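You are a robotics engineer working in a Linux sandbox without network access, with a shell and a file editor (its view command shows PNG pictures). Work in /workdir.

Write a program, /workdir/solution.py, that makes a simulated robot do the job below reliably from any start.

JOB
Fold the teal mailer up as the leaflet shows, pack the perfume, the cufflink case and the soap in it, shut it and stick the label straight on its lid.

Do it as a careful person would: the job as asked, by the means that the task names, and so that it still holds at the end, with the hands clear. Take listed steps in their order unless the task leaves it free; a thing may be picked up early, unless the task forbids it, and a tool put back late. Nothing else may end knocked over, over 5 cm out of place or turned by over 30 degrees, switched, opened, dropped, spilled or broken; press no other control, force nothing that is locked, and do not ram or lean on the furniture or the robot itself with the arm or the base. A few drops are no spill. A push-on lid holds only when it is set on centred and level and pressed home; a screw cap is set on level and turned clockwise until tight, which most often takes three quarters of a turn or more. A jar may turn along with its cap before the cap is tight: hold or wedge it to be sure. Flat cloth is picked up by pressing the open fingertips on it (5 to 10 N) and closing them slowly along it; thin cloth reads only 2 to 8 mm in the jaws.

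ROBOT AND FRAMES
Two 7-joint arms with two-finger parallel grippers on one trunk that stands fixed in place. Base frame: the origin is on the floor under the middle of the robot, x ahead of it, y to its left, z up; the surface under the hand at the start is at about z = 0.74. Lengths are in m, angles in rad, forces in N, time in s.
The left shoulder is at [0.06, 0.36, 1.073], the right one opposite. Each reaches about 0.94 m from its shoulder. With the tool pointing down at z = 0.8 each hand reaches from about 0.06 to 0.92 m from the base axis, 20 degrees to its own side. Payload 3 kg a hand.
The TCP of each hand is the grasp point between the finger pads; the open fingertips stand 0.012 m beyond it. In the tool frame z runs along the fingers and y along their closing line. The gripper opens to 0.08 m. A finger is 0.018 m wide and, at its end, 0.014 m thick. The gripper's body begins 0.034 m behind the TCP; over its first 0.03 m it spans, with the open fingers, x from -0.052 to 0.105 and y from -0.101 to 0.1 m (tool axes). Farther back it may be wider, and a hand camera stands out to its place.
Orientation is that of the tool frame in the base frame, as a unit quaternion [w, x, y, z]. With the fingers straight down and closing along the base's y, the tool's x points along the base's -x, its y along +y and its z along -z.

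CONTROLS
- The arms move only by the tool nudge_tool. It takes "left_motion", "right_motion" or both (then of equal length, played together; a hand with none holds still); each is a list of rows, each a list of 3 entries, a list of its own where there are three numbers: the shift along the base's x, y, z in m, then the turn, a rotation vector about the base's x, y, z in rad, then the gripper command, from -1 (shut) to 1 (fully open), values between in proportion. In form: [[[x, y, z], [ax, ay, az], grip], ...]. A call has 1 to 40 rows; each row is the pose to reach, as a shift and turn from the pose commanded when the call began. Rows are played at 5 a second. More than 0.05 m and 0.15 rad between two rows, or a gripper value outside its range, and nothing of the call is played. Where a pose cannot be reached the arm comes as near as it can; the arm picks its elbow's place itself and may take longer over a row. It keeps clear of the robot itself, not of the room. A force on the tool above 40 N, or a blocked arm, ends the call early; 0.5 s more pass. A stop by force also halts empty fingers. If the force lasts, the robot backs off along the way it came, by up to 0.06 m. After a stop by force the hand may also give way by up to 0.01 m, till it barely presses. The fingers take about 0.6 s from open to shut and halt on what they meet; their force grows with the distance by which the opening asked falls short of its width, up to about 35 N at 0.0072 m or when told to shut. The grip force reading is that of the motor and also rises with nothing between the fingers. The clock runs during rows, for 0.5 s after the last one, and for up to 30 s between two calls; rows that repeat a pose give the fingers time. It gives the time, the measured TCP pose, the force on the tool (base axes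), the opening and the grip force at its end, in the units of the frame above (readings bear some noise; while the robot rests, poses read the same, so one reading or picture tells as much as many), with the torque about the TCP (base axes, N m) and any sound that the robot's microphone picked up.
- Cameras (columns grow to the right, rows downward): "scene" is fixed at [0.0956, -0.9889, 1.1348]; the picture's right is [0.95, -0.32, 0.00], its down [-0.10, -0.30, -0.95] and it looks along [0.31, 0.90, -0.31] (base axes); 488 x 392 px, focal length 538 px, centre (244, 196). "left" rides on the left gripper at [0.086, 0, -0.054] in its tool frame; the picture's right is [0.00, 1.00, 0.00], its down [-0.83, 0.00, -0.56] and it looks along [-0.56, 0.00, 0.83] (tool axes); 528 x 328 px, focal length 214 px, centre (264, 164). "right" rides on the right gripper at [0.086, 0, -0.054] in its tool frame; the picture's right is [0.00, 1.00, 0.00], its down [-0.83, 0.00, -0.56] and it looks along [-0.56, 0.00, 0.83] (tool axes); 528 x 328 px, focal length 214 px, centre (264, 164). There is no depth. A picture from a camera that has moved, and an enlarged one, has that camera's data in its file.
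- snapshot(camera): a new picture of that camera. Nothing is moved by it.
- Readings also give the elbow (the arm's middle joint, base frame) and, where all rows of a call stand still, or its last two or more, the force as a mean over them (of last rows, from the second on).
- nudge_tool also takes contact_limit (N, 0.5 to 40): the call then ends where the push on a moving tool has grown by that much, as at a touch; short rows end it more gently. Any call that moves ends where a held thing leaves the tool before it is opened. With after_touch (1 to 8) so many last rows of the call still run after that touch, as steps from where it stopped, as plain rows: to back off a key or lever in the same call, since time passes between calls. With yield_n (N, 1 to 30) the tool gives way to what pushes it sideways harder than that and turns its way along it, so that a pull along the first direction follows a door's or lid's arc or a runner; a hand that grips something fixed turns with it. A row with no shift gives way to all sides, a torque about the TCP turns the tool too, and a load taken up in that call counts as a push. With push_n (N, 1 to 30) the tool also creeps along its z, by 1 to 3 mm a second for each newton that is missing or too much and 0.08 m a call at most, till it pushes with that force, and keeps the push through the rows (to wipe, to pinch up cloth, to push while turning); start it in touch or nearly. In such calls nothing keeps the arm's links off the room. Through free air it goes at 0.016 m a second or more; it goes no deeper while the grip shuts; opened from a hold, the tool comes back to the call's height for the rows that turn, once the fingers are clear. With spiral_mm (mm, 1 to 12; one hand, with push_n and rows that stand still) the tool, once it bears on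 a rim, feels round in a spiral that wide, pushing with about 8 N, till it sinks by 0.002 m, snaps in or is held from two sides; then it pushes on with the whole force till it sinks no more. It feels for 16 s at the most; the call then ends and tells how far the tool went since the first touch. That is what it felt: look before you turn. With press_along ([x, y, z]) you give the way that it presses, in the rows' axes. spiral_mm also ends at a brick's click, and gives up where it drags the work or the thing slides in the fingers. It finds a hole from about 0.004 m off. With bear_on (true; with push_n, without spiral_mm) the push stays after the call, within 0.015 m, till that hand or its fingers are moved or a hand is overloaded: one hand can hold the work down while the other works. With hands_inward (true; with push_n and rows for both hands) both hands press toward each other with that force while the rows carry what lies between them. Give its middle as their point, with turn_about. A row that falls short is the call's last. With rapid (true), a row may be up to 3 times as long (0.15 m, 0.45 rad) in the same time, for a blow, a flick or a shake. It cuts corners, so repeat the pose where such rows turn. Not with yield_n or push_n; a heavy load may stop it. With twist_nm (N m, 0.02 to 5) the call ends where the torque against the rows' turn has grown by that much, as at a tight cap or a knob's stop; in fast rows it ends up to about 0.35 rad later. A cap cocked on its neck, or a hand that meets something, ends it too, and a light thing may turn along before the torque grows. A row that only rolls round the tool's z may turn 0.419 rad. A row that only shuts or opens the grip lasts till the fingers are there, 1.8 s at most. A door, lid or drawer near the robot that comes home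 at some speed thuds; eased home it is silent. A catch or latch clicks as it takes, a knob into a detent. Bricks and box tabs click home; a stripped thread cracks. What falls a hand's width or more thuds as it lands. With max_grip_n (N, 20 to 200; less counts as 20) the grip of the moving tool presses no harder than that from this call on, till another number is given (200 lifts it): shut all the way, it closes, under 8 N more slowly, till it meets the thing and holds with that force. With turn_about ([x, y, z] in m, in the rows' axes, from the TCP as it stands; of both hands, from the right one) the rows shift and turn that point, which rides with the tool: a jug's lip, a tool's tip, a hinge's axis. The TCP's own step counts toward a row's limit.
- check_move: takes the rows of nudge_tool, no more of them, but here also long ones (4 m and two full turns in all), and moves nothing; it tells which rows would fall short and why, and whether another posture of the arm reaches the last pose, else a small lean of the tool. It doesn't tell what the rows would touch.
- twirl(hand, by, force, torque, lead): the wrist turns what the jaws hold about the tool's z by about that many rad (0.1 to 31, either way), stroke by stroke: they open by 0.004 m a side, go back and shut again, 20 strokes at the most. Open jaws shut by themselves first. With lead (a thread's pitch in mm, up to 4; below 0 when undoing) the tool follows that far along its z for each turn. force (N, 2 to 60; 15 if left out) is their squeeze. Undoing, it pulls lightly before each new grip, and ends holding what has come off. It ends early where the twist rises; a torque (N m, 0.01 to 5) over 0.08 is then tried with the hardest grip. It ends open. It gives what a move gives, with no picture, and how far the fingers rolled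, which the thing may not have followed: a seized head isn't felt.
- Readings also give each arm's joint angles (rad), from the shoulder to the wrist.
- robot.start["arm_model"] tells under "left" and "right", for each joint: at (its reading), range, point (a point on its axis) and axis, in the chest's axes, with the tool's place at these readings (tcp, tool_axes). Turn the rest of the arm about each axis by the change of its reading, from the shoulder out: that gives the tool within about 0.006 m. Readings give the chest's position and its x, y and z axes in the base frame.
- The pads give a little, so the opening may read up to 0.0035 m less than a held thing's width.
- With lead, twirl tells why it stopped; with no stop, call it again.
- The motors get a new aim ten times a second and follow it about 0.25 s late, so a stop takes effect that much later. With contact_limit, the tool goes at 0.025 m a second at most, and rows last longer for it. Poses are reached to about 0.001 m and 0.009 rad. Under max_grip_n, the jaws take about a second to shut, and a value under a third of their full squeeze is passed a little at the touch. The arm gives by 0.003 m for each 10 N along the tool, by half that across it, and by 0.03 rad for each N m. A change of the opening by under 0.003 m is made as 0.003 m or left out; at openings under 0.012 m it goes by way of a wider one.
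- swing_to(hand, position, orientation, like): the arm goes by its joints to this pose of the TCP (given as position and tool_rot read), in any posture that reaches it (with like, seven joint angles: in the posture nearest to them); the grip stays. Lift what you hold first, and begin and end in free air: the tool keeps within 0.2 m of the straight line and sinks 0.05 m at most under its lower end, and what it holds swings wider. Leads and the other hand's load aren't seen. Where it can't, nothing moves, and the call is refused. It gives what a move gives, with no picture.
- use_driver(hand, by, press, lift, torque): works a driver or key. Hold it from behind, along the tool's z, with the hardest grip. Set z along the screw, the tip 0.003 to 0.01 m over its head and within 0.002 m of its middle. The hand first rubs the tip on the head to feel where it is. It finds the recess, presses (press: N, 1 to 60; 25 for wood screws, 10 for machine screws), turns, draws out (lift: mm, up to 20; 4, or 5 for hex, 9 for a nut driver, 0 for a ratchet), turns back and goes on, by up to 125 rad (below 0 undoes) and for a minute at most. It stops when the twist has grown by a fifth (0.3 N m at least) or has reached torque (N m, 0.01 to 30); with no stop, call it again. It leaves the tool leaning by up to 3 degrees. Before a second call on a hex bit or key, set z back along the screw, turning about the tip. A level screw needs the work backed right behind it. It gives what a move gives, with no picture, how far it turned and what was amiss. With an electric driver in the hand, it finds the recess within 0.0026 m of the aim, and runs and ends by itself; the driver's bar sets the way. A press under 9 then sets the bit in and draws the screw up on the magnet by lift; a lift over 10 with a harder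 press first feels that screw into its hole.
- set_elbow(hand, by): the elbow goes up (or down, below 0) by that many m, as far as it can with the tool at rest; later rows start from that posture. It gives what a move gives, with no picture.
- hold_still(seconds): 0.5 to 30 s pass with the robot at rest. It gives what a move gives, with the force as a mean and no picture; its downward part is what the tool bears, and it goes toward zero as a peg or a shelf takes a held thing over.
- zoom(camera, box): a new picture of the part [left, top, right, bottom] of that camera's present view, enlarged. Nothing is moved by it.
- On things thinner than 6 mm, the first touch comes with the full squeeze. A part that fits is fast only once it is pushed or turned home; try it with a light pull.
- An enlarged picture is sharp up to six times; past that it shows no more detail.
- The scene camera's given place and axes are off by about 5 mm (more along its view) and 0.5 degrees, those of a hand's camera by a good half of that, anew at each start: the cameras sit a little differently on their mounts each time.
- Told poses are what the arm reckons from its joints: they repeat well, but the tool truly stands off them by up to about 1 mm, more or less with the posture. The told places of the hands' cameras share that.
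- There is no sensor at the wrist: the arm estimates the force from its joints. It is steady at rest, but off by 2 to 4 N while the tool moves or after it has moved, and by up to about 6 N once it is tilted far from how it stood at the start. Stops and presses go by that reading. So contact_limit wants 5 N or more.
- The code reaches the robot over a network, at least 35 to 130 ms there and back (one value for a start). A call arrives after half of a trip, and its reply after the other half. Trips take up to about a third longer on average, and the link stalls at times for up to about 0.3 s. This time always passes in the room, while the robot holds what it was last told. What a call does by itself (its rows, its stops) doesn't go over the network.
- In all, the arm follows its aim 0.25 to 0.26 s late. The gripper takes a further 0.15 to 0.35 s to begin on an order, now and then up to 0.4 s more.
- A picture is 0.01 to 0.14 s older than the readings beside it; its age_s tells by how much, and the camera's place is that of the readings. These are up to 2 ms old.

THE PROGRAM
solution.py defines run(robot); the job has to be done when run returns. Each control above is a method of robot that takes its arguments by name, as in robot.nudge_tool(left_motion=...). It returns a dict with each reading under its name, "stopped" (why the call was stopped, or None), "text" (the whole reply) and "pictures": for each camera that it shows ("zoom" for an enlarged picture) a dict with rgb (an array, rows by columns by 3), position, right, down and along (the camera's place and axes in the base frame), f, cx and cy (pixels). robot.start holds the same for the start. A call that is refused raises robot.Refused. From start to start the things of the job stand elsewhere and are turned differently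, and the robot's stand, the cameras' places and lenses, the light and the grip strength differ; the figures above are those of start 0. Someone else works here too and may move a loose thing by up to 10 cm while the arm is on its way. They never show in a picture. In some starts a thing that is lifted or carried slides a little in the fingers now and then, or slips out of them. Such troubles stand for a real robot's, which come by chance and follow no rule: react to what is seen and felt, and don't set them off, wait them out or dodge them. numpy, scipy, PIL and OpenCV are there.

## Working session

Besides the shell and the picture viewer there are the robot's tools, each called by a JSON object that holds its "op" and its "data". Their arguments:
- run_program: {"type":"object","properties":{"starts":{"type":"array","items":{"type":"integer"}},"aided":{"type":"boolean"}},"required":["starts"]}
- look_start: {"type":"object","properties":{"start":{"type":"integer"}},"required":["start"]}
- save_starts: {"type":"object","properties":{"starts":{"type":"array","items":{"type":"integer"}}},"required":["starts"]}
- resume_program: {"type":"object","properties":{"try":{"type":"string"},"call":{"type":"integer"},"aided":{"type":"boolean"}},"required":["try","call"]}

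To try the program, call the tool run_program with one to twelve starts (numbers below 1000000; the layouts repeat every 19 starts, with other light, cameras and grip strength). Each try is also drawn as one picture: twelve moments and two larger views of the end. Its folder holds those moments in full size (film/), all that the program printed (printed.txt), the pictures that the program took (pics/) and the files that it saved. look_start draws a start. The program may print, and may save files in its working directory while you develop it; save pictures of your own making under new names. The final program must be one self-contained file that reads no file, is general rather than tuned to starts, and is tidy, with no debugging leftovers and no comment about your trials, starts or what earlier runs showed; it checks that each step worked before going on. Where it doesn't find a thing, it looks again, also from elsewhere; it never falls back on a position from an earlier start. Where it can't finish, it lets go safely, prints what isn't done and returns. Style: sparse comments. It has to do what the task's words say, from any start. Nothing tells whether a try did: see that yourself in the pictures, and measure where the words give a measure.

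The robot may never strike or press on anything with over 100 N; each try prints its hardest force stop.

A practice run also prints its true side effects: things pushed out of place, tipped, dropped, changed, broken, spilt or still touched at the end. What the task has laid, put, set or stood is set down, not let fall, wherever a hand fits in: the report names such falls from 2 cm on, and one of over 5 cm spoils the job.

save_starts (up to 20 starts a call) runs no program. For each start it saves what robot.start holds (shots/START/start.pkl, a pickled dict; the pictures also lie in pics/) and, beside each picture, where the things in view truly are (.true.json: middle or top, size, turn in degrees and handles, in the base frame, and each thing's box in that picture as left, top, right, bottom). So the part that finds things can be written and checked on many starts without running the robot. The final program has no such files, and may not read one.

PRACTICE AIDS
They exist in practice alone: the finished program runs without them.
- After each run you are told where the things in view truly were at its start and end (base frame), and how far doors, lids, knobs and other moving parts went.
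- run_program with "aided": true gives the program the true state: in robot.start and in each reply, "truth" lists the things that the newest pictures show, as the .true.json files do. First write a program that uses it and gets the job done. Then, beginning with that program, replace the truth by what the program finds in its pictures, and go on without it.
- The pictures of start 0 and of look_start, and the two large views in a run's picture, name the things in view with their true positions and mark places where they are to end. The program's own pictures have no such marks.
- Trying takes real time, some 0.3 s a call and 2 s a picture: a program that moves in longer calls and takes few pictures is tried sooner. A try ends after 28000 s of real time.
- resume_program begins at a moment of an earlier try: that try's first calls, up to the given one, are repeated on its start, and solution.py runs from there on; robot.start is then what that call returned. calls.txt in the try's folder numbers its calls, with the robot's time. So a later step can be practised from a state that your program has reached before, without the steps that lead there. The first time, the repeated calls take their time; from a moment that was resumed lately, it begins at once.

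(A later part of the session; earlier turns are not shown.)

```bash
cd /workdir && cat src/e_steps.py
```

```text
def roles(F):
    """The hand that works at the frame's +x, and the one that holds."""
    return HANDS[::-F.side]


def ready(F, hand):
    """Clear of the mailer, with all of it in the camera's view."""
    return F.facing(SIDE[hand]).pose((170, -40, 200), down(-25, 5, -25), 80)


def peek(F, hand, shut):
    """A second view: from the front for the walls that the first shows edge-on, or from low down for the lid."""
    if shut:
        return F.facing(SIDE[hand]).pose((160, -30, 115), down(-10, 35, -10), 80)
    return F.facing(SIDE[hand]).pose((85, -65, 205), down(-80), 80)


def landing(q, depth):
    return [q.up(z) for z in (28, 12, 5, 2.5, 1, 0, -1, -3, -6) if z > -depth] + [q.up(-depth)]


def shove(arms, a, b, spread):
    """Both hands press on the blank and slide it; the line between them goes from a to b (x, y, yaw)."""
    arms.go({h: shove_pose(h, a, spread).up(70) for h in HANDS})
    for hand in HANDS:
        arms.unwind(hand, 0.3)
        arms.prepare(hand, [shove_pose(hand, line, spread) for line in (a, b)], alone=False)
    arms.move({h: landing(shove_pose(h, a, spread), 2) for h in HANDS})
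    sunk = {h: arms.measured(h).p[2] - shove_pose(h, a, spread).p[2] - 2 for h in HANDS}
    n = int((np.hypot(*(b - a)[:2]) + spread * np.radians(abs(b - a)[2])) / 8) + 3
    way = np.cumsum([0] + [min(4, i + 1, 2 * (n - i)) for i in range(n)])
    arms.move({h: [shove_pose(h, a + (b - a) * t, spread).up(sunk[h]) for t in way / way[-1]] for h in HANDS})
    arms.move({h: [arms.aim[h].up(6), arms.aim[h].up(80)] for h in HANDS})


def shove_pose(hand, line, spread):
    F = Frame(place(line, SIDE[hand]).world((spread, 0, 0)), -90, SIDE[hand])
    return F.pose((0, 0, 2.5), down(0, 12, 90), 0, (0, -13.5, 0))


def feel_edge(arms, hand, at, edge):
    """Sets a finger on the table outside a flap and slides it up to the edge; gives that and the table's height."""
    arms.move({hand: landing(at(edge + 9, 0), 1.5)})
    floor = arms.measured(hand).p[2] - at(0, 0).p[2] + 0.5
    arms.move({hand: [at(edge + d, floor) for d in (9, 9, 4.5, 1, -1, -2.5, -4)]})
    return reached(arms, hand, at), floor


def reached(arms, hand, at):
    return (arms.measured(hand).p - at(0, 0).p) @ (at(1, 0).p - at(0, 0).p)


def pry(at, hinge, edge, floor, top, easing=0.02):
    """The finger's flat side bears on the flap's edge and carries it up by friction."""
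    radius = lambda a: edge - hinge - 3.6 + easing * a
    return [at(hinge + radius(a) * cosd(a), floor + radius(a) * sind(a))
            for a in (0, 3, 8, 15, 24, 34, 46, 58, 70, 80, 90, 96) if a <= top]


def lift_back(arms, F, back=0):
    """Pries up a wing of the lid, pinches it and gives the back wall its first fold by it; the wing is left flat."""
    work, hold = roles(F)
    at = lambda x, z: F.pose((x, 190, z), down(-90), 0, (0, 13.6, 0))
    grip = lambda a, b, r=32, w=0: F.pose(rot("x", a) @ (79.5 + r * cosd(b), 138, r * sind(b)) + (0, 59, 1.5),
                                          rot("x", a) @ down(-90, 90 - b), w)
    weight = F.pose((-70, -45, CARD), down(-90), 80)
    reach = [grip(back, 55 - back, r, w) for r, w in ((85, 64), (60, 64), (44, 60), (42, 40), (40, 20), (32, 20), (32, 0), (32, 0))]
    swing = [grip(a, b) for a, b in ((8, 55), (20, 50), (35, 40), (50, 28), (65, 15), (80, 0), (92, -15), (102, -15)) if a > back]
    leave = [grip(80, 0), grip(55, 8), grip(55, 8, 32, 36), grip(55, 10, 80, 36),
             F.pose((190, 70, 170), down(-20, 35, 15), 36)]
    arms.go({work: at(140, 70 + 2 * back), hold: weight.up(60)})
    arms.unwind(hold)
    arms.prepare(work, reach + swing + leave)
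    arms.move({hold: landing(weight, 8)})
    if back < 6:
        arms.move({work: pry(at, 80, *feel_edge(arms, work, at, 131.3), 80) + [at(100, 58), at(125, 66)]})
    arms.move({work: reach}, 15)
    arms.move({work: swing + swing[-1:] * 6}, 15)
    arms.move({work: leave}, 25)
    arms.move({hold: [weight, weight.up(40)]})


def fold_front(arms, F):
    """Pries the front wall up twice, gets under it and folds it well past upright."""
    work, hold = roles(F)
    at = lambda r, z, x=22, lean=0: F.pose((x, -r, z), down(0, lean), 0, (0, -13.6, 0))
    over = lambda a: at(crease + 47 * cosd(a), 47 * sind(a) + 2, 72, 25)
    weight, crease = F.pose((-92, 31, CARD), down(110), 80), 59
    arms.go({work: at(128, 70), hold: [weight.shifted(F.R @ (-40, -60, 170)), weight.up(50)]})
    arms.unwind(hold, 0.12)
    arms.prepare(work, [at(128, 0), over(90), over(154), ready(F, work)])
    arms.move({hold: landing(weight, 8)})
    edge, floor = feel_edge(arms, work, at, 119.5)
    arms.move({work: pry(at, 59, edge + 0.2, floor, 34, -0.11)})
    arms.move({work: [at(120, 22), at(126, 10), at(126, 3)] + [at(edge + d, floor) for d in (5, 0, -1.5, -3, -4.5)]})
    crease = reached(arms, work, at) - 58.5
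    arms.move({work: [at(crease + 59 * cosd(a) - inward, 59 * sind(a) - 8)
                      for a, inward in ((12, 4), (18, 4), (26, 4), (36, 3), (48, 2), (58, 0))]})
    arms.move({work: [at(112, 36), at(124, 22, 45), at(124, 12, 72), at(121, 8, 72)]})
    arms.move({work: [at(crease + 59 * cosd(a), 59 * sind(a) - 11, 72, max(0, a - 40) / 2) for a in (22, 35, 48, 62, 76, 90)]
               + [over(a) for a in (104, 118, 130, 140, 148)] + [over(154)] * 28}, 12)
    arms.move({work: [over(a) for a in (140, 120, 100, 85)] + [at(crease + 14, 50, 72, 18), at(80, 85, 72, 6), at(80, 125, 80)]}, 20)
    arms.move({hold: [weight, weight.up(50), weight.shifted(F.R @ (-40, -60, 170))]})


def behind_wall(F, rows):
    """Poses from the wall's angle, the distance from its crease, x, the hand's lean and that lean's azimuth."""
    return [F.pose((x, 59 + r * cosd(a) + 14 * sind(a), r * sind(a) - 14 * cosd(a)), down(180 + toward, lean, toward))
            for a, r, x, lean, toward in rows]


def fold_back(arms, F):
    """Folds the back wall well past upright, so that it stays up."""
    work, hold = roles(F)
    weight = F.pose((-203, 0, CARD), down(180), 76)
    swing = behind_wall(F, ((35, 110, 170, 66, 0), (33, 110, 95, 74, 0), (45, 108, 83, 78, 0), (60, 100, 83, 78, 3),
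                            (75, 90, 82, 75, 14), (90, 78, 80, 70, 28), (105, 67, 76, 63, 40), (120, 56, 70, 50, 45),
                            (132, 52, 64, 40, 45), (143, 50, 62, 35, 45), (151, 50, 60, 31, 45), (158, 50, 58, 28, 45)))
    arms.go({hold: weight.up(60), work: F.pose((230, 60, 130), down(180, 40))})
    arms.unwind(hold)
    arms.prepare(work, swing)
    arms.move({hold: landing(weight, 8), work: swing[0]})
    arms.move({work: swing[1:] + swing[-1:] * 25}, 15)
    arms.move({work: swing[-2:4:-1] + behind_wall(F, ((72, 80, 110, 68, 20), (70, 90, 190, 60, 10)))}, 25)
    arms.move({hold: [weight, weight.up(80)], work: F.pose((230, 40, 150), down(180, 40))})


def wall_grip(F):
    return F.pose((-52, -59, 42), down(180, 36, 180))


def pinch_wall(arms, F, to):
    """Takes the front wall between the fingers, tows the mailer to another frame and holds it down there."""
    hold, grip = roles(F)[1], wall_grip(F)
    arms.go({hold: grip.jaws(36).up(70)})
    arms.unwind(hold, 0.2)
    arms.move({hold: [grip.jaws(36).up(z) for z in (35, 18, 0, 0)] + [grip] * 5})
    arms.move({hold: [wall_grip(to).up(z) for z in (0, 0, -1.5, -3)], roles(F)[0]: ready(to, roles(F)[0])}, 18)


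def free_wall(arms, F):
    hold = roles(F)[1]
    grip = arms.aim[hold].up(3)
    arms.move({hold: [grip, grip.jaws(36), grip.jaws(36).shifted(F.R @ (-20, -5, 40)), grip.jaws(36).shifted(F.R @ (-30, -5, 75))]})


def fold_ears(arms, F):
    """A corner of the shut fingers swings each ear half in; then the open ones push both well past square."""
    work = roles(F)[0]
    for end, toward in ((1, -7), (-1, 3)):
        swing = [F.pose((88 + 46 * cosd(a), 2 + end * (60 - 46 * sind(a)), 38), down(toward, 46, toward), 0, (-8, 13.6 * end, 0))
                 for a in (-48, -24, 0, 20, 40, 58, 73)]
        arms.go({work: F.pose((153, 110 * end, 100), down(0, 43, 10))})
        arms.prepare(work, swing)
        arms.move({work: [swing[0].shifted(F.R @ (13, 0, 30)), swing[0]]})
        arms.move({work: swing[1:] + swing[-1:] * 3}, 12)
        arms.move({work: [swing[4], swing[4].shifted(F.R @ (32, 0, 45))]}, 20)
    at = lambda x, w, z=25: F.pose((x, 2, z), down(180, 60), w)
    arms.go({work: at(160, 80, 75)})
    arms.prepare(work, [at(64, 44)])
    arms.move({work: [at(140, 80), at(112, 80), at(92, 46)] + [at(64, 44)] * 9 + [at(92, 44)]}, 12)
    arms.move({work: [at(135, 44), at(170, 44, 85)]})


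def inner_point(a, b, r, off=1.5):
    """A point of the inner wall, with the outer wall raised by a and the inner one by b."""
    top = a + max(0.14 * (b - a), 0.75 * (b - a) - 55)
    return (90.7 + 61.3 * cosd(a) + 6.5 * cosd(top) + r * cosd(b) + off * sind(b), -2,
            1.5 + 61.3 * sind(a) + 6.5 * sind(top) + r * sind(b) - off * cosd(b))


def curl_side(arms, F):
    """Pries the inner wall up, pinches it and folds the outer wall by it."""
    work = roles(F)[0]
    at = lambda x, z: F.pose((x, -2, z), down(-90), 0, (0, 13.6, 0))
    grip = lambda a, b, r, w: F.pose(inner_point(a, b, r, 0), down(-90, 90 - b), w)
    lift = ([grip(0, 54, 85, 48), grip(0, 54, 60, 48), grip(0, 58, 40, 40), grip(0, 58, 40, 20), grip(0, 58, 32, 20)]
            + [grip(a, 58 + 0.46 * a, 32, 0) for a in (0, 8, 20, 32, 44, 56, 68, 80, 88, 93) + (96,) * 9]
            + [grip(60, 88, 32, 0), grip(60, 88, 32, 40), grip(55, 90, 80, 54)])
    arms.go({work: at(226, 70)})
    arms.prepare(work, [at(226, 0)] + lift)
    arms.move({work: pry(at, 155, *feel_edge(arms, work, at, 217.5), 96) + [at(170, 64), at(200, 70)]})
    arms.move({work: lift}, 15)


def astride(F, z, w, lean=0):
    return F.pose((87.5, -2, z + 9), down(-90, lean, 180), w, (0, 0, -9))


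def press_side(arms, F):
    """The jaws keep the two walls together while the palm presses the tabs into their slots."""
    work = roles(F)[0]
    arms.clicks = 0
    for w in (8.9, 9.8, 8.3):
        z = 16
        arms.move({work: [astride(F, 20, 13), astride(F, 18, 13)] + [astride(F, 18, w)] * 3 + [astride(F, z, w)]})
        for lean in (2, 4, 5, 5, 5, 5, 5, 5, 2, 0, 3, 6, 4):
            if arms.clicks < 2:
                z -= np.clip((33 - arms.force(work)[2]) / 3, 0, min(1.5, z - 4))
                arms.move({work: [astride(F, z, w, lean)] * 3})
        arms.move({work: astride(F, 19, w, 2)})
        if arms.clicks >= 2:
            break
    arms.move({work: [astride(F, 19, 24, 2), astride(F, 22, 30)] + [F.pose((62, -2, z), down(-90), 80) for z in (24, 40, 100)]}, 15)


def lock_side(arms, F, back_is_loose):
    """Stands the outer wall up, rolls the inner wall over the ears and presses its tabs home."""
    work, hold = roles(F)
    outer = lambda a, lean, w=54: F.pose((90.7 + 53 * cosd(a) + 1.5 * sind(a), -2, 1.5 + 53 * sind(a) - 1.5 * cosd(a)),
                                         down(-90, lean), w, (0, -w / 2, 0))
    prop = lambda y, z: F.pose((-57, y, z), down(180, 36, 180), 0, (0, -13.6, 0))
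    rise = [outer(34, 48), outer(46, 51), outer(60, 54), outer(74, 56), outer(88, 56), outer(88, 56, 40)]
    roll = []
    # The hand pushes the mailer along a little: an outer wall that leans out jams the inner one on the ears.
    for b, r, lean, push in ((150, 13, 50, 0), (172, 16, 37, 0), (190, 20, 26, 0), (210, 25, 14, 1), (228, 30, 5, 4),
                             (243, 35, 0, 7), (255, 40, 0, 8), (262, 42, 0, 8)):
        w, pushed = (92.6 - inner_point(90, b, r)[0]) / cosd(lean), Frame(F.world((-push, 0, 0)), F.yaw, F.side)
        roll.append(pushed.pose(inner_point(90, b, r), down(-90, lean), w, (0, w / 2, 0)))
    arms.go({work: rise[0].shifted(F.R @ (85, 0, 70))})
    arms.prepare(work, rise + roll)
    arms.move({work: [rise[0].shifted(F.R @ d) for d in ((70, 0, 12), (45, 0, 1))]})
    arms.move({work: rise}, 12)
    arms.move({work: roll[:4]}, 8)
    if np.linalg.norm(arms.force(work)) > 20:
        raise Stopped("the side wall is jammed")
    free_wall(arms, F)
    above = F.pose((-85, -60, 260), down(180, 36, 180))
    if back_is_loose:
        arms.move({hold: [above, prop(180, 265), prop(186, 186)]}, 30)
        arms.move({hold: [prop(150, 190), prop(110, 200), prop(53.5, 205)]}, 15)
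    arms.move({work: roll[4:] + [astride(pushed, 22, 13)]}, 6)
    press_side(arms, pushed)
    if back_is_loose:
        arms.move({hold: [prop(96, 205), prop(108, 270), above], work: ready(F, work)})
    if arms.clicks < 2:
        arms.move({work: [arms.aim[work]] * 150})  # A wall whose tabs have not taken creeps open.


def fold_wing(arms, F):
    """One hand holds the lid by its tuck; the other folds a wing in and squeezes its crease."""
    work, hold = roles(F)
    grip = F.pose((18, 60, 208), down(180, 32, 180))
    at = lambda x, y, w=0: F.pose((x, y, 122), down(180, 85), w, (0, -w / 2, 0))
    swing = [at(124, 86)] + [at(79.5 + r * cosd(a) + 1.5 * sind(a), 60 - r * sind(a) + 1.5 * cosd(a) + 13.5 * (a < 100), w)
                             for a, r, w in ((0, 43, 0), (20, 44, 0), (40, 45, 0), (60, 46, 20), (78, 47, 40), (92, 47, 44),
                                             (108, 35, 44), (124, 36, 36), (140, 37, 27), (152, 37, 20), (160, 37, 15))]
    arms.go({hold: [F.pose((-150, 0, 270), down(180, 30, 180), 50), grip.jaws(50).up(60)], work: at(200, 40).up(40)})
    arms.prepare(work, swing)
    arms.move({hold: [grip.jaws(50)] + [grip] * 4 + [grip.up(-2)], work: [at(164, 86)] * 5 + swing[:1]})
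    arms.move({work: swing[1:8]}, 10)
    arms.move({work: swing[8:] + swing[-1:] * 15}, 6)
    arms.move({work: [at(44, 36, 40), at(60, 26, 50), at(130, 26, 50)]}, 20)
    arms.move({hold: [grip, grip.jaws(50), grip.jaws(50).up(60), F.pose((-150, 0, 270), down(180, 30, 180), 50)],
               work: [arms.aim[work]] * 2 + [at(200, 20, 50).up(40)]})


def shut_lid(arms, F, lid=0):
    """Folds the tuck no further than it must, so that it wedges; one hand steers it in while the other backs the box."""
    work, hold = roles(F)
    roll = lambda a, w, x=60, dz=0: F.pose((x, 60 - 38 * sind(a), 177 + 38 * cosd(a) + dz), rot("x", a) @ down(180, 90), w)
    backing = lambda *p: F.pose(p, down(180, 68), 0, (0, -13.6, 0))
    on_lid = lambda a: F.pose((10, 59 - 108 * sind(a), 62.5 + 108 * cosd(a) + 1.5 * sind(a)), down(180))

    def on_tuck(a, tuck):
        b = a + tuck
        return F.pose((10, 59 - 114.5 * sind(a) - 35 * sind(b) + 1.5 * cosd(b), 62.5 + 114.5 * cosd(a) + 35 * cosd(b) + 1.5 * sind(b)),
                      down(180, min(15, a / 4), -90), 0, (0, 13.5, 0))

    if lid < 15:
        fold = [roll(0, 50), roll(0, 0)] + [roll(a, 0, dz=-3) for a in range(0, 89, 11)]
        arms.go({hold: on_tuck(0, 84).shifted(F.R @ (-70, 0, 90)), work: [roll(0, 50, 170), roll(0, 50, 125)]})
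        arms.prepare(work, fold)
        arms.move({work: fold})
        arms.move({hold: [on_tuck(0, 84).up(z) for z in (30, 8, 0)], work: roll(88, 0)})
        arms.move({work: [roll(88, 12, 60, 4), roll(88, 12, 110, 6), roll(60, 12, 150, 6), backing(140, 70, 130)]})
    else:
        arms.go({hold: on_tuck(min(lid, 48), 65).up(45), work: backing(140, 70, 130)})
    arms.move({work: [backing(110, 78, 70)] + [backing(72, y, 50) for y in (78, 73, 68, 63)]})
    if lid < 58:
        steer = [(lid, 65)] * int(lid >= 15) + [(12, 90), (25, 90), (38, 93), (50, 101), (56, 110), (60, 114), (64, 114), (71, 108)]
        arms.move({hold: [on_tuck(a, tuck) for a, tuck in steer if a >= lid]}, 7)
        arms.move({hold: [arms.aim[hold].shifted(F.R @ d) for d in ((0, -14, 4), (0, -24, 60), (0, -24, 115))] + [on_lid(66).up(70)]})
    arms.move({hold: [on_lid(66).up(20)]}, 12)
    arms.move({hold: [on_lid(a) for a in (66, 75, 84, 88, 89.5, 91)] + [on_lid(92)] * 20}, 5)
    arms.move({hold: arms.aim[hold].up(90), work: [backing(72, 78, 50), backing(150, 78, 120)]}, 15)


def label_grip(L, x, z, w=0, lean=73, pitch=0):
    """The label's free end between the fingers, which come from its right."""
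    return L.pose((x, -35, z), rot("x", pitch) @ down(-90, lean), w)


def take_label(arms, L):
    arms.go({"right": label_grip(L, 60, 190, 34)})
    arms.prepare("right", [label_grip(L, 16, 89)])
    arms.move({"right": [label_grip(L, 50, 110, 34), label_grip(L, 47, 95, 34), label_grip(L, 45, 89, 34)]})
    arms.move({"right": [label_grip(L, 16, 89, w) for w in (34, 28, 22, 16, 12, 0, 0)]}, 8)
    arms.move({"right": label_grip(L, 16, 140)}, 6)
    arms.move({"right": label_grip(L, 16, 170)}, 15)


def show_label(arms, D):
    """Holds the label over the lid, right under the left camera."""
    arms.go({"right": [label_grip(D, 60, 170, 0, 65), label_grip(D, 16, 135, 0, 65)], "left": D.pose((-85, 0, 175), down(0, 36, 180), 80)})
    arms.move({"right": label_grip(D, 16, 112, 0, 65, 5)}, 15)


def lay_label(arms, D):
    """The right hand sets the label's long edge on the lid and lets go once the left one pins it at two points."""
    pin = lambda x, z, lean=26: D.pose((x, 12, 64 + z), down(180, lean, 180), 28, (8, 0, 0))
    held = arms.aim["right"]
    low = held.up(TABLE + 85 - held.p[2] - TIP * held.R[2, 2])
    arms.go({"left": [arms.aim["left"].shifted(D.R @ (-70, 0, 0)), pin(-160, 110), pin(-80, 60)]})
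    arms.move({"right": low}, 5)
    arms.move({"left": [pin(-20, z) for z in (35, 12, 5, 1, -1, -3, -3)]})
    arms.move({"right": [low.jaws(13).shifted(D.R @ (x, 0, z)) for x, z in ((0, 0), (0, 0), (32, 2), (110, 66))]}, 12)
    arms.move({"left": [pin(-20, -3, lean) for lean in (20, 14, 8, 3, 0)] + [pin(-20, 6, 0), pin(-20, 20, 0)]})


def press_label(arms, D):
    on = lambda x, y: D.pose((x, y, 64), down(180))
    arms.go({"left": on(-18, 0).up(30)})
    arms.move({"left": [on(x, y).up(z) for x in (-18, 0, 18) for y in (0, 27, -27) for z in (12, 4, 1, -1.5, -3.5, -5.5, -5.5, -5.5, 8)]})
    arms.move({"left": arms.aim["left"].up(60)})
```

```bash
cd /workdir && cat src/g_job.py
```

```text
class Good(Block):
    """One of the things to pack, with its place in the mailer and how far off its middle it is gripped."""

    def __init__(self, name, tint, size, berth, offset=0):
        super().__init__(name, tint, size)
        self.berth, self.offset = berth, offset
        self.cams, self.packing_cams = range(0, 360, 90 if size[0] < 60 else 180), (-90 - berth[2], 90 - berth[2])

    def width(self, cam):
        return self.size[1 - round(cam / 90) % 2]

    def grip(self, state, cam, tips=None):
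        z = self.size[2] - 12 if tips is None else tips
        return place(state).pose((0, 0, z), down(cam, 0.8 * self.offset, cam), self.width(cam) + 18, (-self.offset, 0, 0))


class Job:
    def __init__(self, robot):
        self.robot, self.arms, self.cameras = robot, Arms(robot), {h: Camera() for h in HANDS}
        self.mailer, self.label = Mailer(), Block("label", "white", (56, 84, 0), 75)
        self.goods = [Good("perfume", "pink", (80, 30, 22), (-36, 3, 90), 6),
                      Good("cufflink case", "black", (50, 40, 20), (23, 22, 0), 12),
                      Good("soap", "yellow", (52, 36, 18), (23, -24, 0))]
        self.room, self.stages, self.swath, self.pictures = None, {}, None, []
        self.pinching, self.alarms = None, {}

    # Seeing

    def picture(self, hand):
        hulls = [P for h in HANDS for P in hand_hulls(self.arms.measured(h))[4 * (h == hand):]]
        return Picture(self.robot.snapshot(camera=hand)["pictures"][hand], self.cameras[hand], hulls)

    def views(self, poses):
        self.arms.visit(poses)
        return [self.picture(h) for h in poses]

    def lookout(self, hand, ahead=460, aside=240, cam=-90, lean=10):
        return place((0, 0, -90), SIDE[hand]).pose((aside, ahead, 340), down(cam, lean, 90), 80)

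    def find(self, block, pictures, allowed=True):
        view = overhead(pictures, block.tint, block.foot + 0.6 * block.size[2])
        state, match = search(view, ringed([rectangle(*block.size[:2])], 12), range(-180, 0, 6), allowed)
        if match < 0.38:
            return False
        state, share = max((fit(block, state + (0, 0, turn), pictures) for turn in (0, 45, 90, -45)), key=lambda f: f[1])
        if share > 0.4:
            block.state = np.r_[state[:2], wrap(state[2] + 90, 180) - 90]
        return share > 0.4

    def reachable(self, hand):
        """The part of the table on which a hand's things can be: the goods at the left, the label at the right."""
        shoulder, inside = self.arms.chain[hand].point[0], self.room.inside(grid(0))
        if hand == "right":
            return around(shoulder, 700) & (inside > 40) & (GRID_Y < -170)
        return around(shoulder, 780) & (inside > 0)

    def survey(self):
        outline = ringed([p[3] for p in self.mailer.panels.values()], 25)
        for ahead, aside in ((460, 240), (380, 290), (520, 200), (440, 260)):
            for camera in self.cameras.values():
                camera.mount = np.zeros(6)
            wide = self.views({h: self.lookout(h, ahead, aside) for h in HANDS})
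            across = self.views({h: self.lookout(h, ahead + 20, aside, 0, 0) for h in HANDS})
            self.mailer.state[:3], match = search(overhead(across, "teal", CARD), outline, range(-180, 180, 4))
            if match < 0.4:
                continue
            near = self.views({h: ready(self.stand(), h) for h in HANDS})
            if calibrate(self.mailer, wide + across + near) < 0.65:
                continue
            *lines, match = table_lines(wide + across)
            self.room = Room(*lines, self.label)
            if (match > 0.25 and self.find(self.label, wide[1:], self.reachable("right"))
                    and all(self.find(good, [wide[0], across[0]], self.reachable("left")) for good in self.goods)):
                with suppress(Stopped):
                    self.sight(self.label, "right")
                return
        raise Trouble("the mailer, the goods and the label were not all found")

    def stand(self):
        """Where the mailer's frame would be if the blank were turned about its middle to face the robot."""
        return Frame(self.mailer.frame().world((0, 50, 0)) - (50, 0, 0), -90)

    def mailer_views(self, stand, higher):
        free = [h for h in HANDS if h != self.pinching]
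        pictures = self.views({h: ready(stand, h).up(higher) for h in free})
        for hand in free if self.mailer["front"] > 20 else ():
            pictures += self.views({hand: peek(stand, hand, self.mailer["lid"] > 60).up(higher)})
            self.arms.visit({hand: ready(stand, hand).up(higher)})
        return pictures

    def look(self, **expected):
        """Measures the mailer with the free hands' cameras; expected gives the panels that have just been folded."""
        m = self.mailer
        before, sweeps = m.state[3:].copy(), [(name, range(angle, -1, -15)) for name, angle in expected.items()]
        for name, angle in expected.items():
            m[name] = angle
        for higher in (0, 0, 90, 0):
            stand = self.stand()
            try:
                pictures = self.mailer_views(stand, higher)
            except Stopped:
                self.withdraw()
                continue
            guesses = [m.state] + [np.r_[m.state[:3], before]] * bool(expected)
            state = max((settle(m, guess, pictures, sweeps) for guess in guesses), key=lambda s: overlap(m, s, pictures)[0])
            state = recheck(m, fit(m, state, pictures, m.loose(state), (6, 4))[0], pictures, expected)
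            state, share = fit(m, state, pictures, m.loose(state), (4, 2.5))
            score, area = overlap(m, state, pictures)
            if share > 0.5 and score > 0.25 * area:
                m.state = state
                m["lid"] = min(m["lid"], 90)
                if not higher and np.linalg.norm(self.stand().o - stand.o) < 45:
                    self.pictures = pictures
                    return
        raise Trouble("the mailer cannot be made out")

    def sight(self, block, hand="left"):
        """Measures a thing from close above; looks round for it if it is not where it was."""
        def seen_from(q, allowed):
            q = self.arms.uncramped(hand, q)
            while hand_gap(q, self.mailer.blocks()) < 15:
                q = q.shifted((0, -20 * SIDE[hand], 0))
            with suppress(Cramped):
                self.skirt(hand, self.arms.aloft(hand, q))
            return self.find(block, self.views({hand: q}), allowed & self.reachable(hand))

        for ahead, aside in ((460, 240), (380, 330), (520, 120), (420, 40), (460, 240), (380, 330)):
            was, cam = block.state, min((0, 90, 180, 270), key=lambda c: abs(wrap(block.state[2] + c - 175)))
            if not seen_from(place(was).pose((10 * cosd(cam), 10 * sind(cam), 115 + block.foot), down(cam), 80), around(was, 130)):
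                seen_from(self.lookout(hand, ahead, aside), True)
            elif np.linalg.norm((block.state - was)[:2]) < 25:
                return
        raise Trouble(f"the {block.name} cannot be found")

    def confirm(self, thing, hand, least):
        """Checks that a thing is still in its place; each alarm in a row makes the check more lenient."""
        state, share = fit(thing, thing.state, [self.picture(hand)])
        alarms = self.alarms.pop(thing, 0)
        if share < least * 0.7 ** alarms or np.abs(state - thing.state).max() > 6 * 2 ** alarms:
            self.alarms[thing] = alarms + 1
            raise Stopped(f"the {thing.name} is not where it was")

    def skirt(self, hand, goal, **options):
        """Takes a hand to a pose, swinging out to its own side as far as it takes to clear the mailer."""
        ends, out = (self.arms.aim[hand], goal), np.array((0, -SIDE[hand], 0))
        for lane in min(q.p @ out for q in ends) + np.arange(0, 250, 25):
            way = [q.shifted(out * max(0, lane - q.p @ out)) for q in ends]
            if all(hand_gap(q, self.mailer.blocks()) > 12 for q in route(hand, *way)):
                break
        self.arms.go({hand: way + [goal]}, **options)

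    # Making room

    def plan(self):
        def body(angles):
            m = Mailer()
            m.state[2] = -90
            for name in m.panels:
                m[name] = angles.get(name, angles.get(name.split()[-1], 0))
            return m.rim(m.state)[0]

        def side(s):
            return [(lambda arms, F: pinch_wall(arms, F, F), s), (fold_ears, s), (curl_side, s),
                    (lambda arms, F: lock_side(arms, F, s < 0), s)]

        def labelling(arms, F):
            show_label(arms, label_place(F))
            lay_label(arms, label_place(F))

        walls, box = {"front": 90, "back": 90}, {"front": 90, "back": 90, "ear": 90, "outer": 90, "top": 90, "inner": 90}
        half = walls | {"left " + name: 90 for name in ("front ear", "back ear", "outer", "top", "inner")}
        finish = [(fold_wing, 1), (fold_wing, -1), (shut_lid, -1), (labelling, 1)]
        near, edge = self.mailer.state, self.room.front
        for name, steps, angles, *limits in (
                ("lift", [(lift_back, -1)], {}, edge + 25, 475, (420, 0)),
                ("front", [(fold_front, -1)], {"back": 40}, max(edge + 130, 380), 640, (470, 0)),
                ("back", [(fold_back, -1)], {"back": 35, "front": 85}, edge + 50, 535, (470, 0)),
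                ("left", side(-1), walls | {"back": 62}, edge + 70, 640, (520, 0)),
                ("right", side(1), half, edge + 70, 640, (520, 20)),
                ("finish", finish, box, edge + 70, 600, (500, 0)),
                ("aside", side(-1)[:1], box, edge + 70, 600, (500, -130))):
            self.stages[name] = Stage(self.room, steps, body(angles), *limits)
            near = self.stages[name].choose(near)

    def needed(self):
        """Points that the mailer and the hands will sweep low over the table."""
        slide, state = Slide(self.room, self.mailer, self.stages["lift"].spot, []), self.mailer.state.copy()
        P = [s.cloud + (*s.spot[:2], 0) for s in self.stages.values()]
        P.append(place(self.stages["finish"].spot).world(np.mgrid[-200:200:14, -110:300:14, :1].reshape(3, -1).T))
        for _ in range(8):
            if not self.stages["lift"].suits(state):
                way = slide.stroke(state)[-1] - state[:3]
                for _ in range(5):
                    state[:3] += np.r_[way[:2], wrap(way[2])] / 5
                    P.append(self.mailer.rim(state)[0])
        P = underside(np.vstack(P))
        return P[P[:, 2] < TABLE + 45]

    def others(self, good):
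        return [g for g in self.goods if g is not good and not g.foot] + self.mailer.blocks()

    def best_grip(self, good, cams):
        """The azimuth at which a good is best gripped, and the room that the hand then has."""
        rooms = [self.room.gap(filled(hand_hulls(good.grip(good.state, cam))), self.others(good)).min() for cam in cams]
        return max(zip(cams, rooms), key=lambda c: min(c[1], 12) - 4 * (wrap(good.state[2] + c[0] - 165) / 100) ** 4)

    def in_way(self, good):
        cramped = np.linalg.norm((good.state - self.arms.chain["left"].point[0])[:2]) < 330
        return cramped or good.gap(self.swath).min() < 22 or self.best_grip(good, good.packing_cams)[1] < 8

    def parking_place(self, good):
        shoulder, others, yaw = self.arms.chain["left"].point[0, :2], self.others(good), good.berth[2] - 90
        hands = [P for cam in (90, 180) if (cam - yaw) % 360 in good.cams for P in hand_hulls(good.grip((0, 0, yaw), cam - yaw))]
        cloud = np.vstack([underside(filled(hands)), good.rim((0, 0, yaw))[0]])

        def cost(state):
            return (crowding(good.gap(self.swath, state).min(), 45) + 3 * crowding(self.room.inside(good.rim(state)[0]).min(), 30)
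                    + 3 * crowding(self.room.gap(cloud + (*state[:2], 0), others).min(), 28)
                    + 0.2 * np.linalg.norm((state - good.state)[:2]) + crowding(np.linalg.norm(state[:2] - shoulder), 360) / 4)

        return min((np.array((x, y, yaw)) for x in np.arange(self.room.front + 45, 730, 20)
                    for y in np.arange(self.room.left - 42, 140, -20)), key=cost)

    def clear_space(self):
        """Sets aside the goods that lie where the mailer or the hands have to go."""
        self.swath = self.needed()
        for _ in range(3):
            for good in sorted(self.goods, key=lambda g: -g.state[1]):
                if self.in_way(good):
                    self.retry(f"the {good.name} is in the way", lambda: self.park(good), 8)
            before, pictures = [g.state for g in self.goods], self.views({"left": self.lookout("left")})
            for good in self.goods:
                self.find(good, pictures, self.reachable("left") & around(good.state, 130))
            if all(np.linalg.norm((g.state - was)[:2]) < 15 for g, was in zip(self.goods, before)):
                return

    def slide(self, name):
        stage, slide = self.stages[name], None
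        for stroke in range(14):
            if stage.suits(self.mailer.state, 90 + 15 * stroke):
                return
            slide = slide or Slide(self.room, self.mailer, stage.spot, self.goods)
            *lines, self.mailer.state[:3] = slide.stroke(self.mailer.state)
            try:
                shove(self.arms, *lines)
            except Stopped:
                self.withdraw()
            self.look()
        raise Trouble("the blank does not slide into place")

    def pinch(self, side, name):
        """Has the holding hand take the front wall and tow the mailer to a stage's spot."""
        F, stage = self.mailer.frame(side), self.stages[name]
        if not stage.suits(self.mailer.state, 20):
            self.mailer.state[:3] = stage.spot
        pinch_wall(self.arms, F, self.mailer.frame(side))
        self.pinching = roles(F)[1]
        self.mailer["front"] = 90
        self.look()
        grip = wall_grip(self.mailer.frame(side))
        if not self.pinching or np.linalg.norm((grip.p - self.arms.aim[self.pinching].p)[:2]) > 12:
            raise Stopped("the front wall is not between the fingers")

    # Trying

    def withdraw(self):
        """Both hands let go and draw back."""
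        if self.arms.carrying and self.arms.measured("left").w > 12:
            with suppress(Stopped):
                self.arms.move({"left": self.arms.aim["left"].up(TABLE + 18 - self.arms.aim["left"].p[2])}, 3, contact_limit=8)
        self.pinching, self.arms.carrying = None, False
        for hand in HANDS * 2:
            q = self.arms.aim[hand].jaws(min(80, self.arms.measured(hand).w + 24))
            if q.p[2] < TABLE + 190 or q.w < 80:
                back = q.shifted(-65 * q.R[:, 2])
                with suppress(Stopped):
                    self.arms.move({hand: [q, q, back, back.up(max(10, TABLE + 200 - back.p[2])).jaws(80)]}, 15, max_grip_n=200)

    def retry(self, failure, attempt, tries=5):
        for _ in range(tries):
            try:
                if attempt():
                    return
            except Stopped:
                self.withdraw()
                self.look()
        raise Trouble(failure)

    def fold(self, step, side, stage, angles, held=False):
        """Plays a step until the pictures show its panels folded; angles gives the usual and the least for each."""
        m = self.mailer

        def attempt():
            if held and not self.pinching:
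                self.pinch(side, stage)
            elif not held:
                self.bring(stage)
            try:
                step(self.arms, m.frame(side))
                if self.pinching and self.arms.aim[self.pinching].p[2] > TABLE + 80:
                    self.pinching = None
            except Stopped:
                self.withdraw()
            self.look(**{name: usual for name, (usual, _) in angles.items()})
            return all(m[name] >= least for name, (_, least) in angles.items() if least)

        self.retry(f"the mailer's {next(iter(angles))} would not fold", attempt)

    def bring(self, name, leeway=150):
        stage = self.stages[name]
        if self.mailer["front"] < 60:
            self.slide(name)
        elif not stage.suits(self.mailer.state, leeway, 2) and self.mailer["lid"] < 20:
            self.tow(name)

    def tow(self, name):
        self.pinch(-1, name)
        free_wall(self.arms, self.mailer.frame(-1))
        self.pinching = None
        self.look()

    # The job

    def fold_up(self):
        self.survey()
        self.plan()
        self.clear_space()
        self.look()
        self.fold(lambda arms, F: lift_back(arms, F, max(0, self.mailer["back"])), -1, "lift", {"back": (43, 33), "left wing": (15, 0)})
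        self.fold(fold_front, -1, "front", {"front": (85, 75)})
        self.fold(fold_back, -1, "back", {"back": (78, 62)})
        for hand, side in SIDE.items():
            self.fold(fold_ears, side, hand, {hand + " back ear": (73, 55), hand + " front ear": (73, 55)}, held=True)
            self.fold(curl_side, side, hand, {hand + " outer": (44, 27), hand + " inner": (28, 0)}, held=True)
            self.lock(hand, side)

    def lock(self, hand, side):
        self.fold(lambda arms, F: lock_side(arms, F, side < 0), side, hand,
                  {hand + " outer": (90, 81), hand + " top": (79, 0), hand + " inner": (101, 0), "back": (89, 80)}, held=True)
        self.mailer.lock(hand)

    def pick(self, good, cams, bound_for):
        """Picks a good off the table, and gives the azimuth of the grip."""
        cam = self.best_grip(good, cams)[0]
        grip = good.grip(good.state, cam)
        self.arms.visit({"right": ready(self.stand(), "right").shifted((0, -80, 0))})
        self.skirt("left", grip.up(42))
        self.arms.prepare("left", [grip, Pose((*bound_for[:2], TABLE + 50), grip.R)])
        self.confirm(good, "left", 0.6)
        self.arms.move({"left": grip}, 5, contact_limit=8)
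        self.arms.move({"left": grip.jaws(0)}, max_grip_n=25)
        self.arms.carrying = True
        self.check_grip(good, cam)
        self.arms.move({"left": grip.jaws(0).up(28)}, 15)
        return cam

    def check_grip(self, good, cam):
        if abs(self.arms.measured("left").w - good.width(cam) + 1) > 5:
            raise Stopped(f"the {good.name} is not between the fingers")

    def set_down(self, q, opening):
        with suppress(Stopped):
            self.arms.move({"left": [q.jaws(0).up(z) for z in (6, 3, 1, 0)]}, 5, contact_limit=8)
        self.arms.carrying, q = False, self.arms.aim["left"].jaws(opening)
        self.arms.move({"left": [q.up(z) for z in (0, 0, 8, 25, 50, 85)]}, max_grip_n=200)

    def park(self, good):
        self.sight(good)
        state = self.parking_place(good)
        if self.in_way(good) and np.linalg.norm((good.state - state)[:2]) > 15:
            cam = self.pick(good, good.cams, state)
            state[2] = wrap(state[2] + cam - 150, 180) + 150 - cam
            goal = good.grip(state, cam).up(0.5)
            self.skirt("left", goal.jaws(0).up(28), step=25)
            self.check_grip(good, cam)
            self.set_down(goal, good.width(cam) + 12)
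            good.state = state
            self.sight(good)
        return not self.in_way(good) or np.linalg.norm((good.state - state)[:2]) <= 15

    def stow(self, good):
        self.bring("finish", 40 if good is self.goods[0] else 150)
        self.sight(good)
        behind_lid = (self.mailer.frame().local(good.frame().o)[:2] > (-195, -10)).all()
        if behind_lid or self.best_grip(good, good.packing_cams)[1] < 4:
            self.skirt("left", ready(self.stand(), "left"))
            self.tow("aside")
            self.park(good)
        cam = self.pick(good, good.packing_cams, self.mailer.state)
        F, (x, y, yaw) = self.mailer.frame(), good.berth
        goal = good.grip(np.r_[F.world((x, y, 0))[:2], F.yaw + yaw], -90 - yaw, 21 + 0.15 * good.offset).jaws(0)
        beside, over = goal.shifted(F.R @ (-215 - x, -32, 0)), goal.shifted(F.R @ (0, -28, 0))
        self.skirt("left", beside.up(16), step=25)
        self.confirm(self.mailer, "right", 0.45)
        self.arms.go({"left": [beside.up(62), over.up(62), goal.up(62)]}, step=25)
        self.check_grip(good, cam)
        self.set_down(goal, good.width(cam) + 5)
        self.arms.move({"left": [over.up(100).jaws(80), beside.up(110).jaws(80)]})

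    def packed(self, good):
        """Whether the last look showed enough of a good's colour inside the mailer."""
        return max(contents(p, self.mailer.frame(), good.tint) for p in self.pictures[-2:]) > 0.35 * good.size[0] * good.size[1]

    def pack(self):
        def attempt():
            if not self.packed(good):
                self.stow(good)
                self.look()
            return self.packed(good)

        for good in self.goods:
            self.retry(f"the {good.name} could not be packed", attempt, 8)
            good.foot = CARD

    def shut(self):
        for hand in HANDS[::-1]:
            self.fold(fold_wing, SIDE[hand], "finish", {hand + " wing": (91, 75)})
        self.fold(lambda arms, F: shut_lid(arms, F, self.mailer["lid"]), -1, "finish", {"lid": (90, 85), "tuck": (90, 0)})

    def straighten(self, D):
        """Measures the label in the fingers, and turns the hand until its long edge lies level and along the lid's side."""
        held, q = HeldLabel(self.label), self.arms.aim["right"]
        guesses = [np.r_[D.world((0, y, 0))[:2], D.yaw + yaw, 105, 0, -26] for y in (0, 8) for yaw in (0, -10, 10)]
        for _ in range(4):
            pictures = [self.picture("left")]
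            state, share = max((fit(held, s, pictures, range(6), (12, 6, 4, 2.5)) for s in guesses), key=lambda f: f[1])
            if share < 0.5:
                raise Stopped("the label is not between the fingers")
            if share < 0.8:
                continue
            turn = Rot.from_rotvec(0.72 * Rot.align_vectors([D.R[:, 1]], [held.axes(state)[:, 1]])[0].as_rotvec())
            middle = q.p + turn.apply(place(state).world((0, 0, state[3])) - q.p)
            shift = D.R @ np.clip((-2, 0, 0) - D.local(middle), (-5, -12, 0), (12, 12, 0))
            q = Pose(q.p + shift, turn.as_matrix() @ q.R)
            self.arms.move({"right": q}, 6)
            if np.degrees(turn.magnitude()) < 1.5:
                return

    def apply_label(self):
        self.sight(self.label, "right")
        take_label(self.arms, self.label.frame())
        D = label_place(self.mailer.frame())
        show_label(self.arms, D)
        self.straighten(D)
        lay_label(self.arms, D)

    def stuck(self):
        """The label as the last look showed it on the lid, if it did."""
        label = Block("label", "white", self.label.size, 63)
        return label if self.find(label, self.pictures[:2], around(self.mailer.state, 70)) else None

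    def stick(self):
        def attempt():
            if not self.stuck():
                self.apply_label()
            press_label(self.arms, label_place(self.mailer.frame()))
            self.look()
            return self.stuck() and self.mailer["lid"] > 86

        self.retry("the label is not on the shut lid", attempt)
        skew = wrap(self.stuck().state[2] - self.mailer.state[2], 180)
        if abs(skew) > 5:
            raise Trouble(f"the label sits {abs(skew):.0f} degrees askew")


def label_place(F):
    return Frame(F.world((30, 2, 0)), F.yaw)


def run(robot):
    job = Job(robot)
    parts = {"fold the mailer": job.fold_up, "pack it": job.pack, "shut it": job.shut, "label it": job.stick}
    for i, part in enumerate(parts.values()):
        try:
            part()
        except Trouble as trouble:
            job.withdraw()
            print(f"Not done: {', '.join(list(parts)[i:])} ({trouble}).")
            return
```

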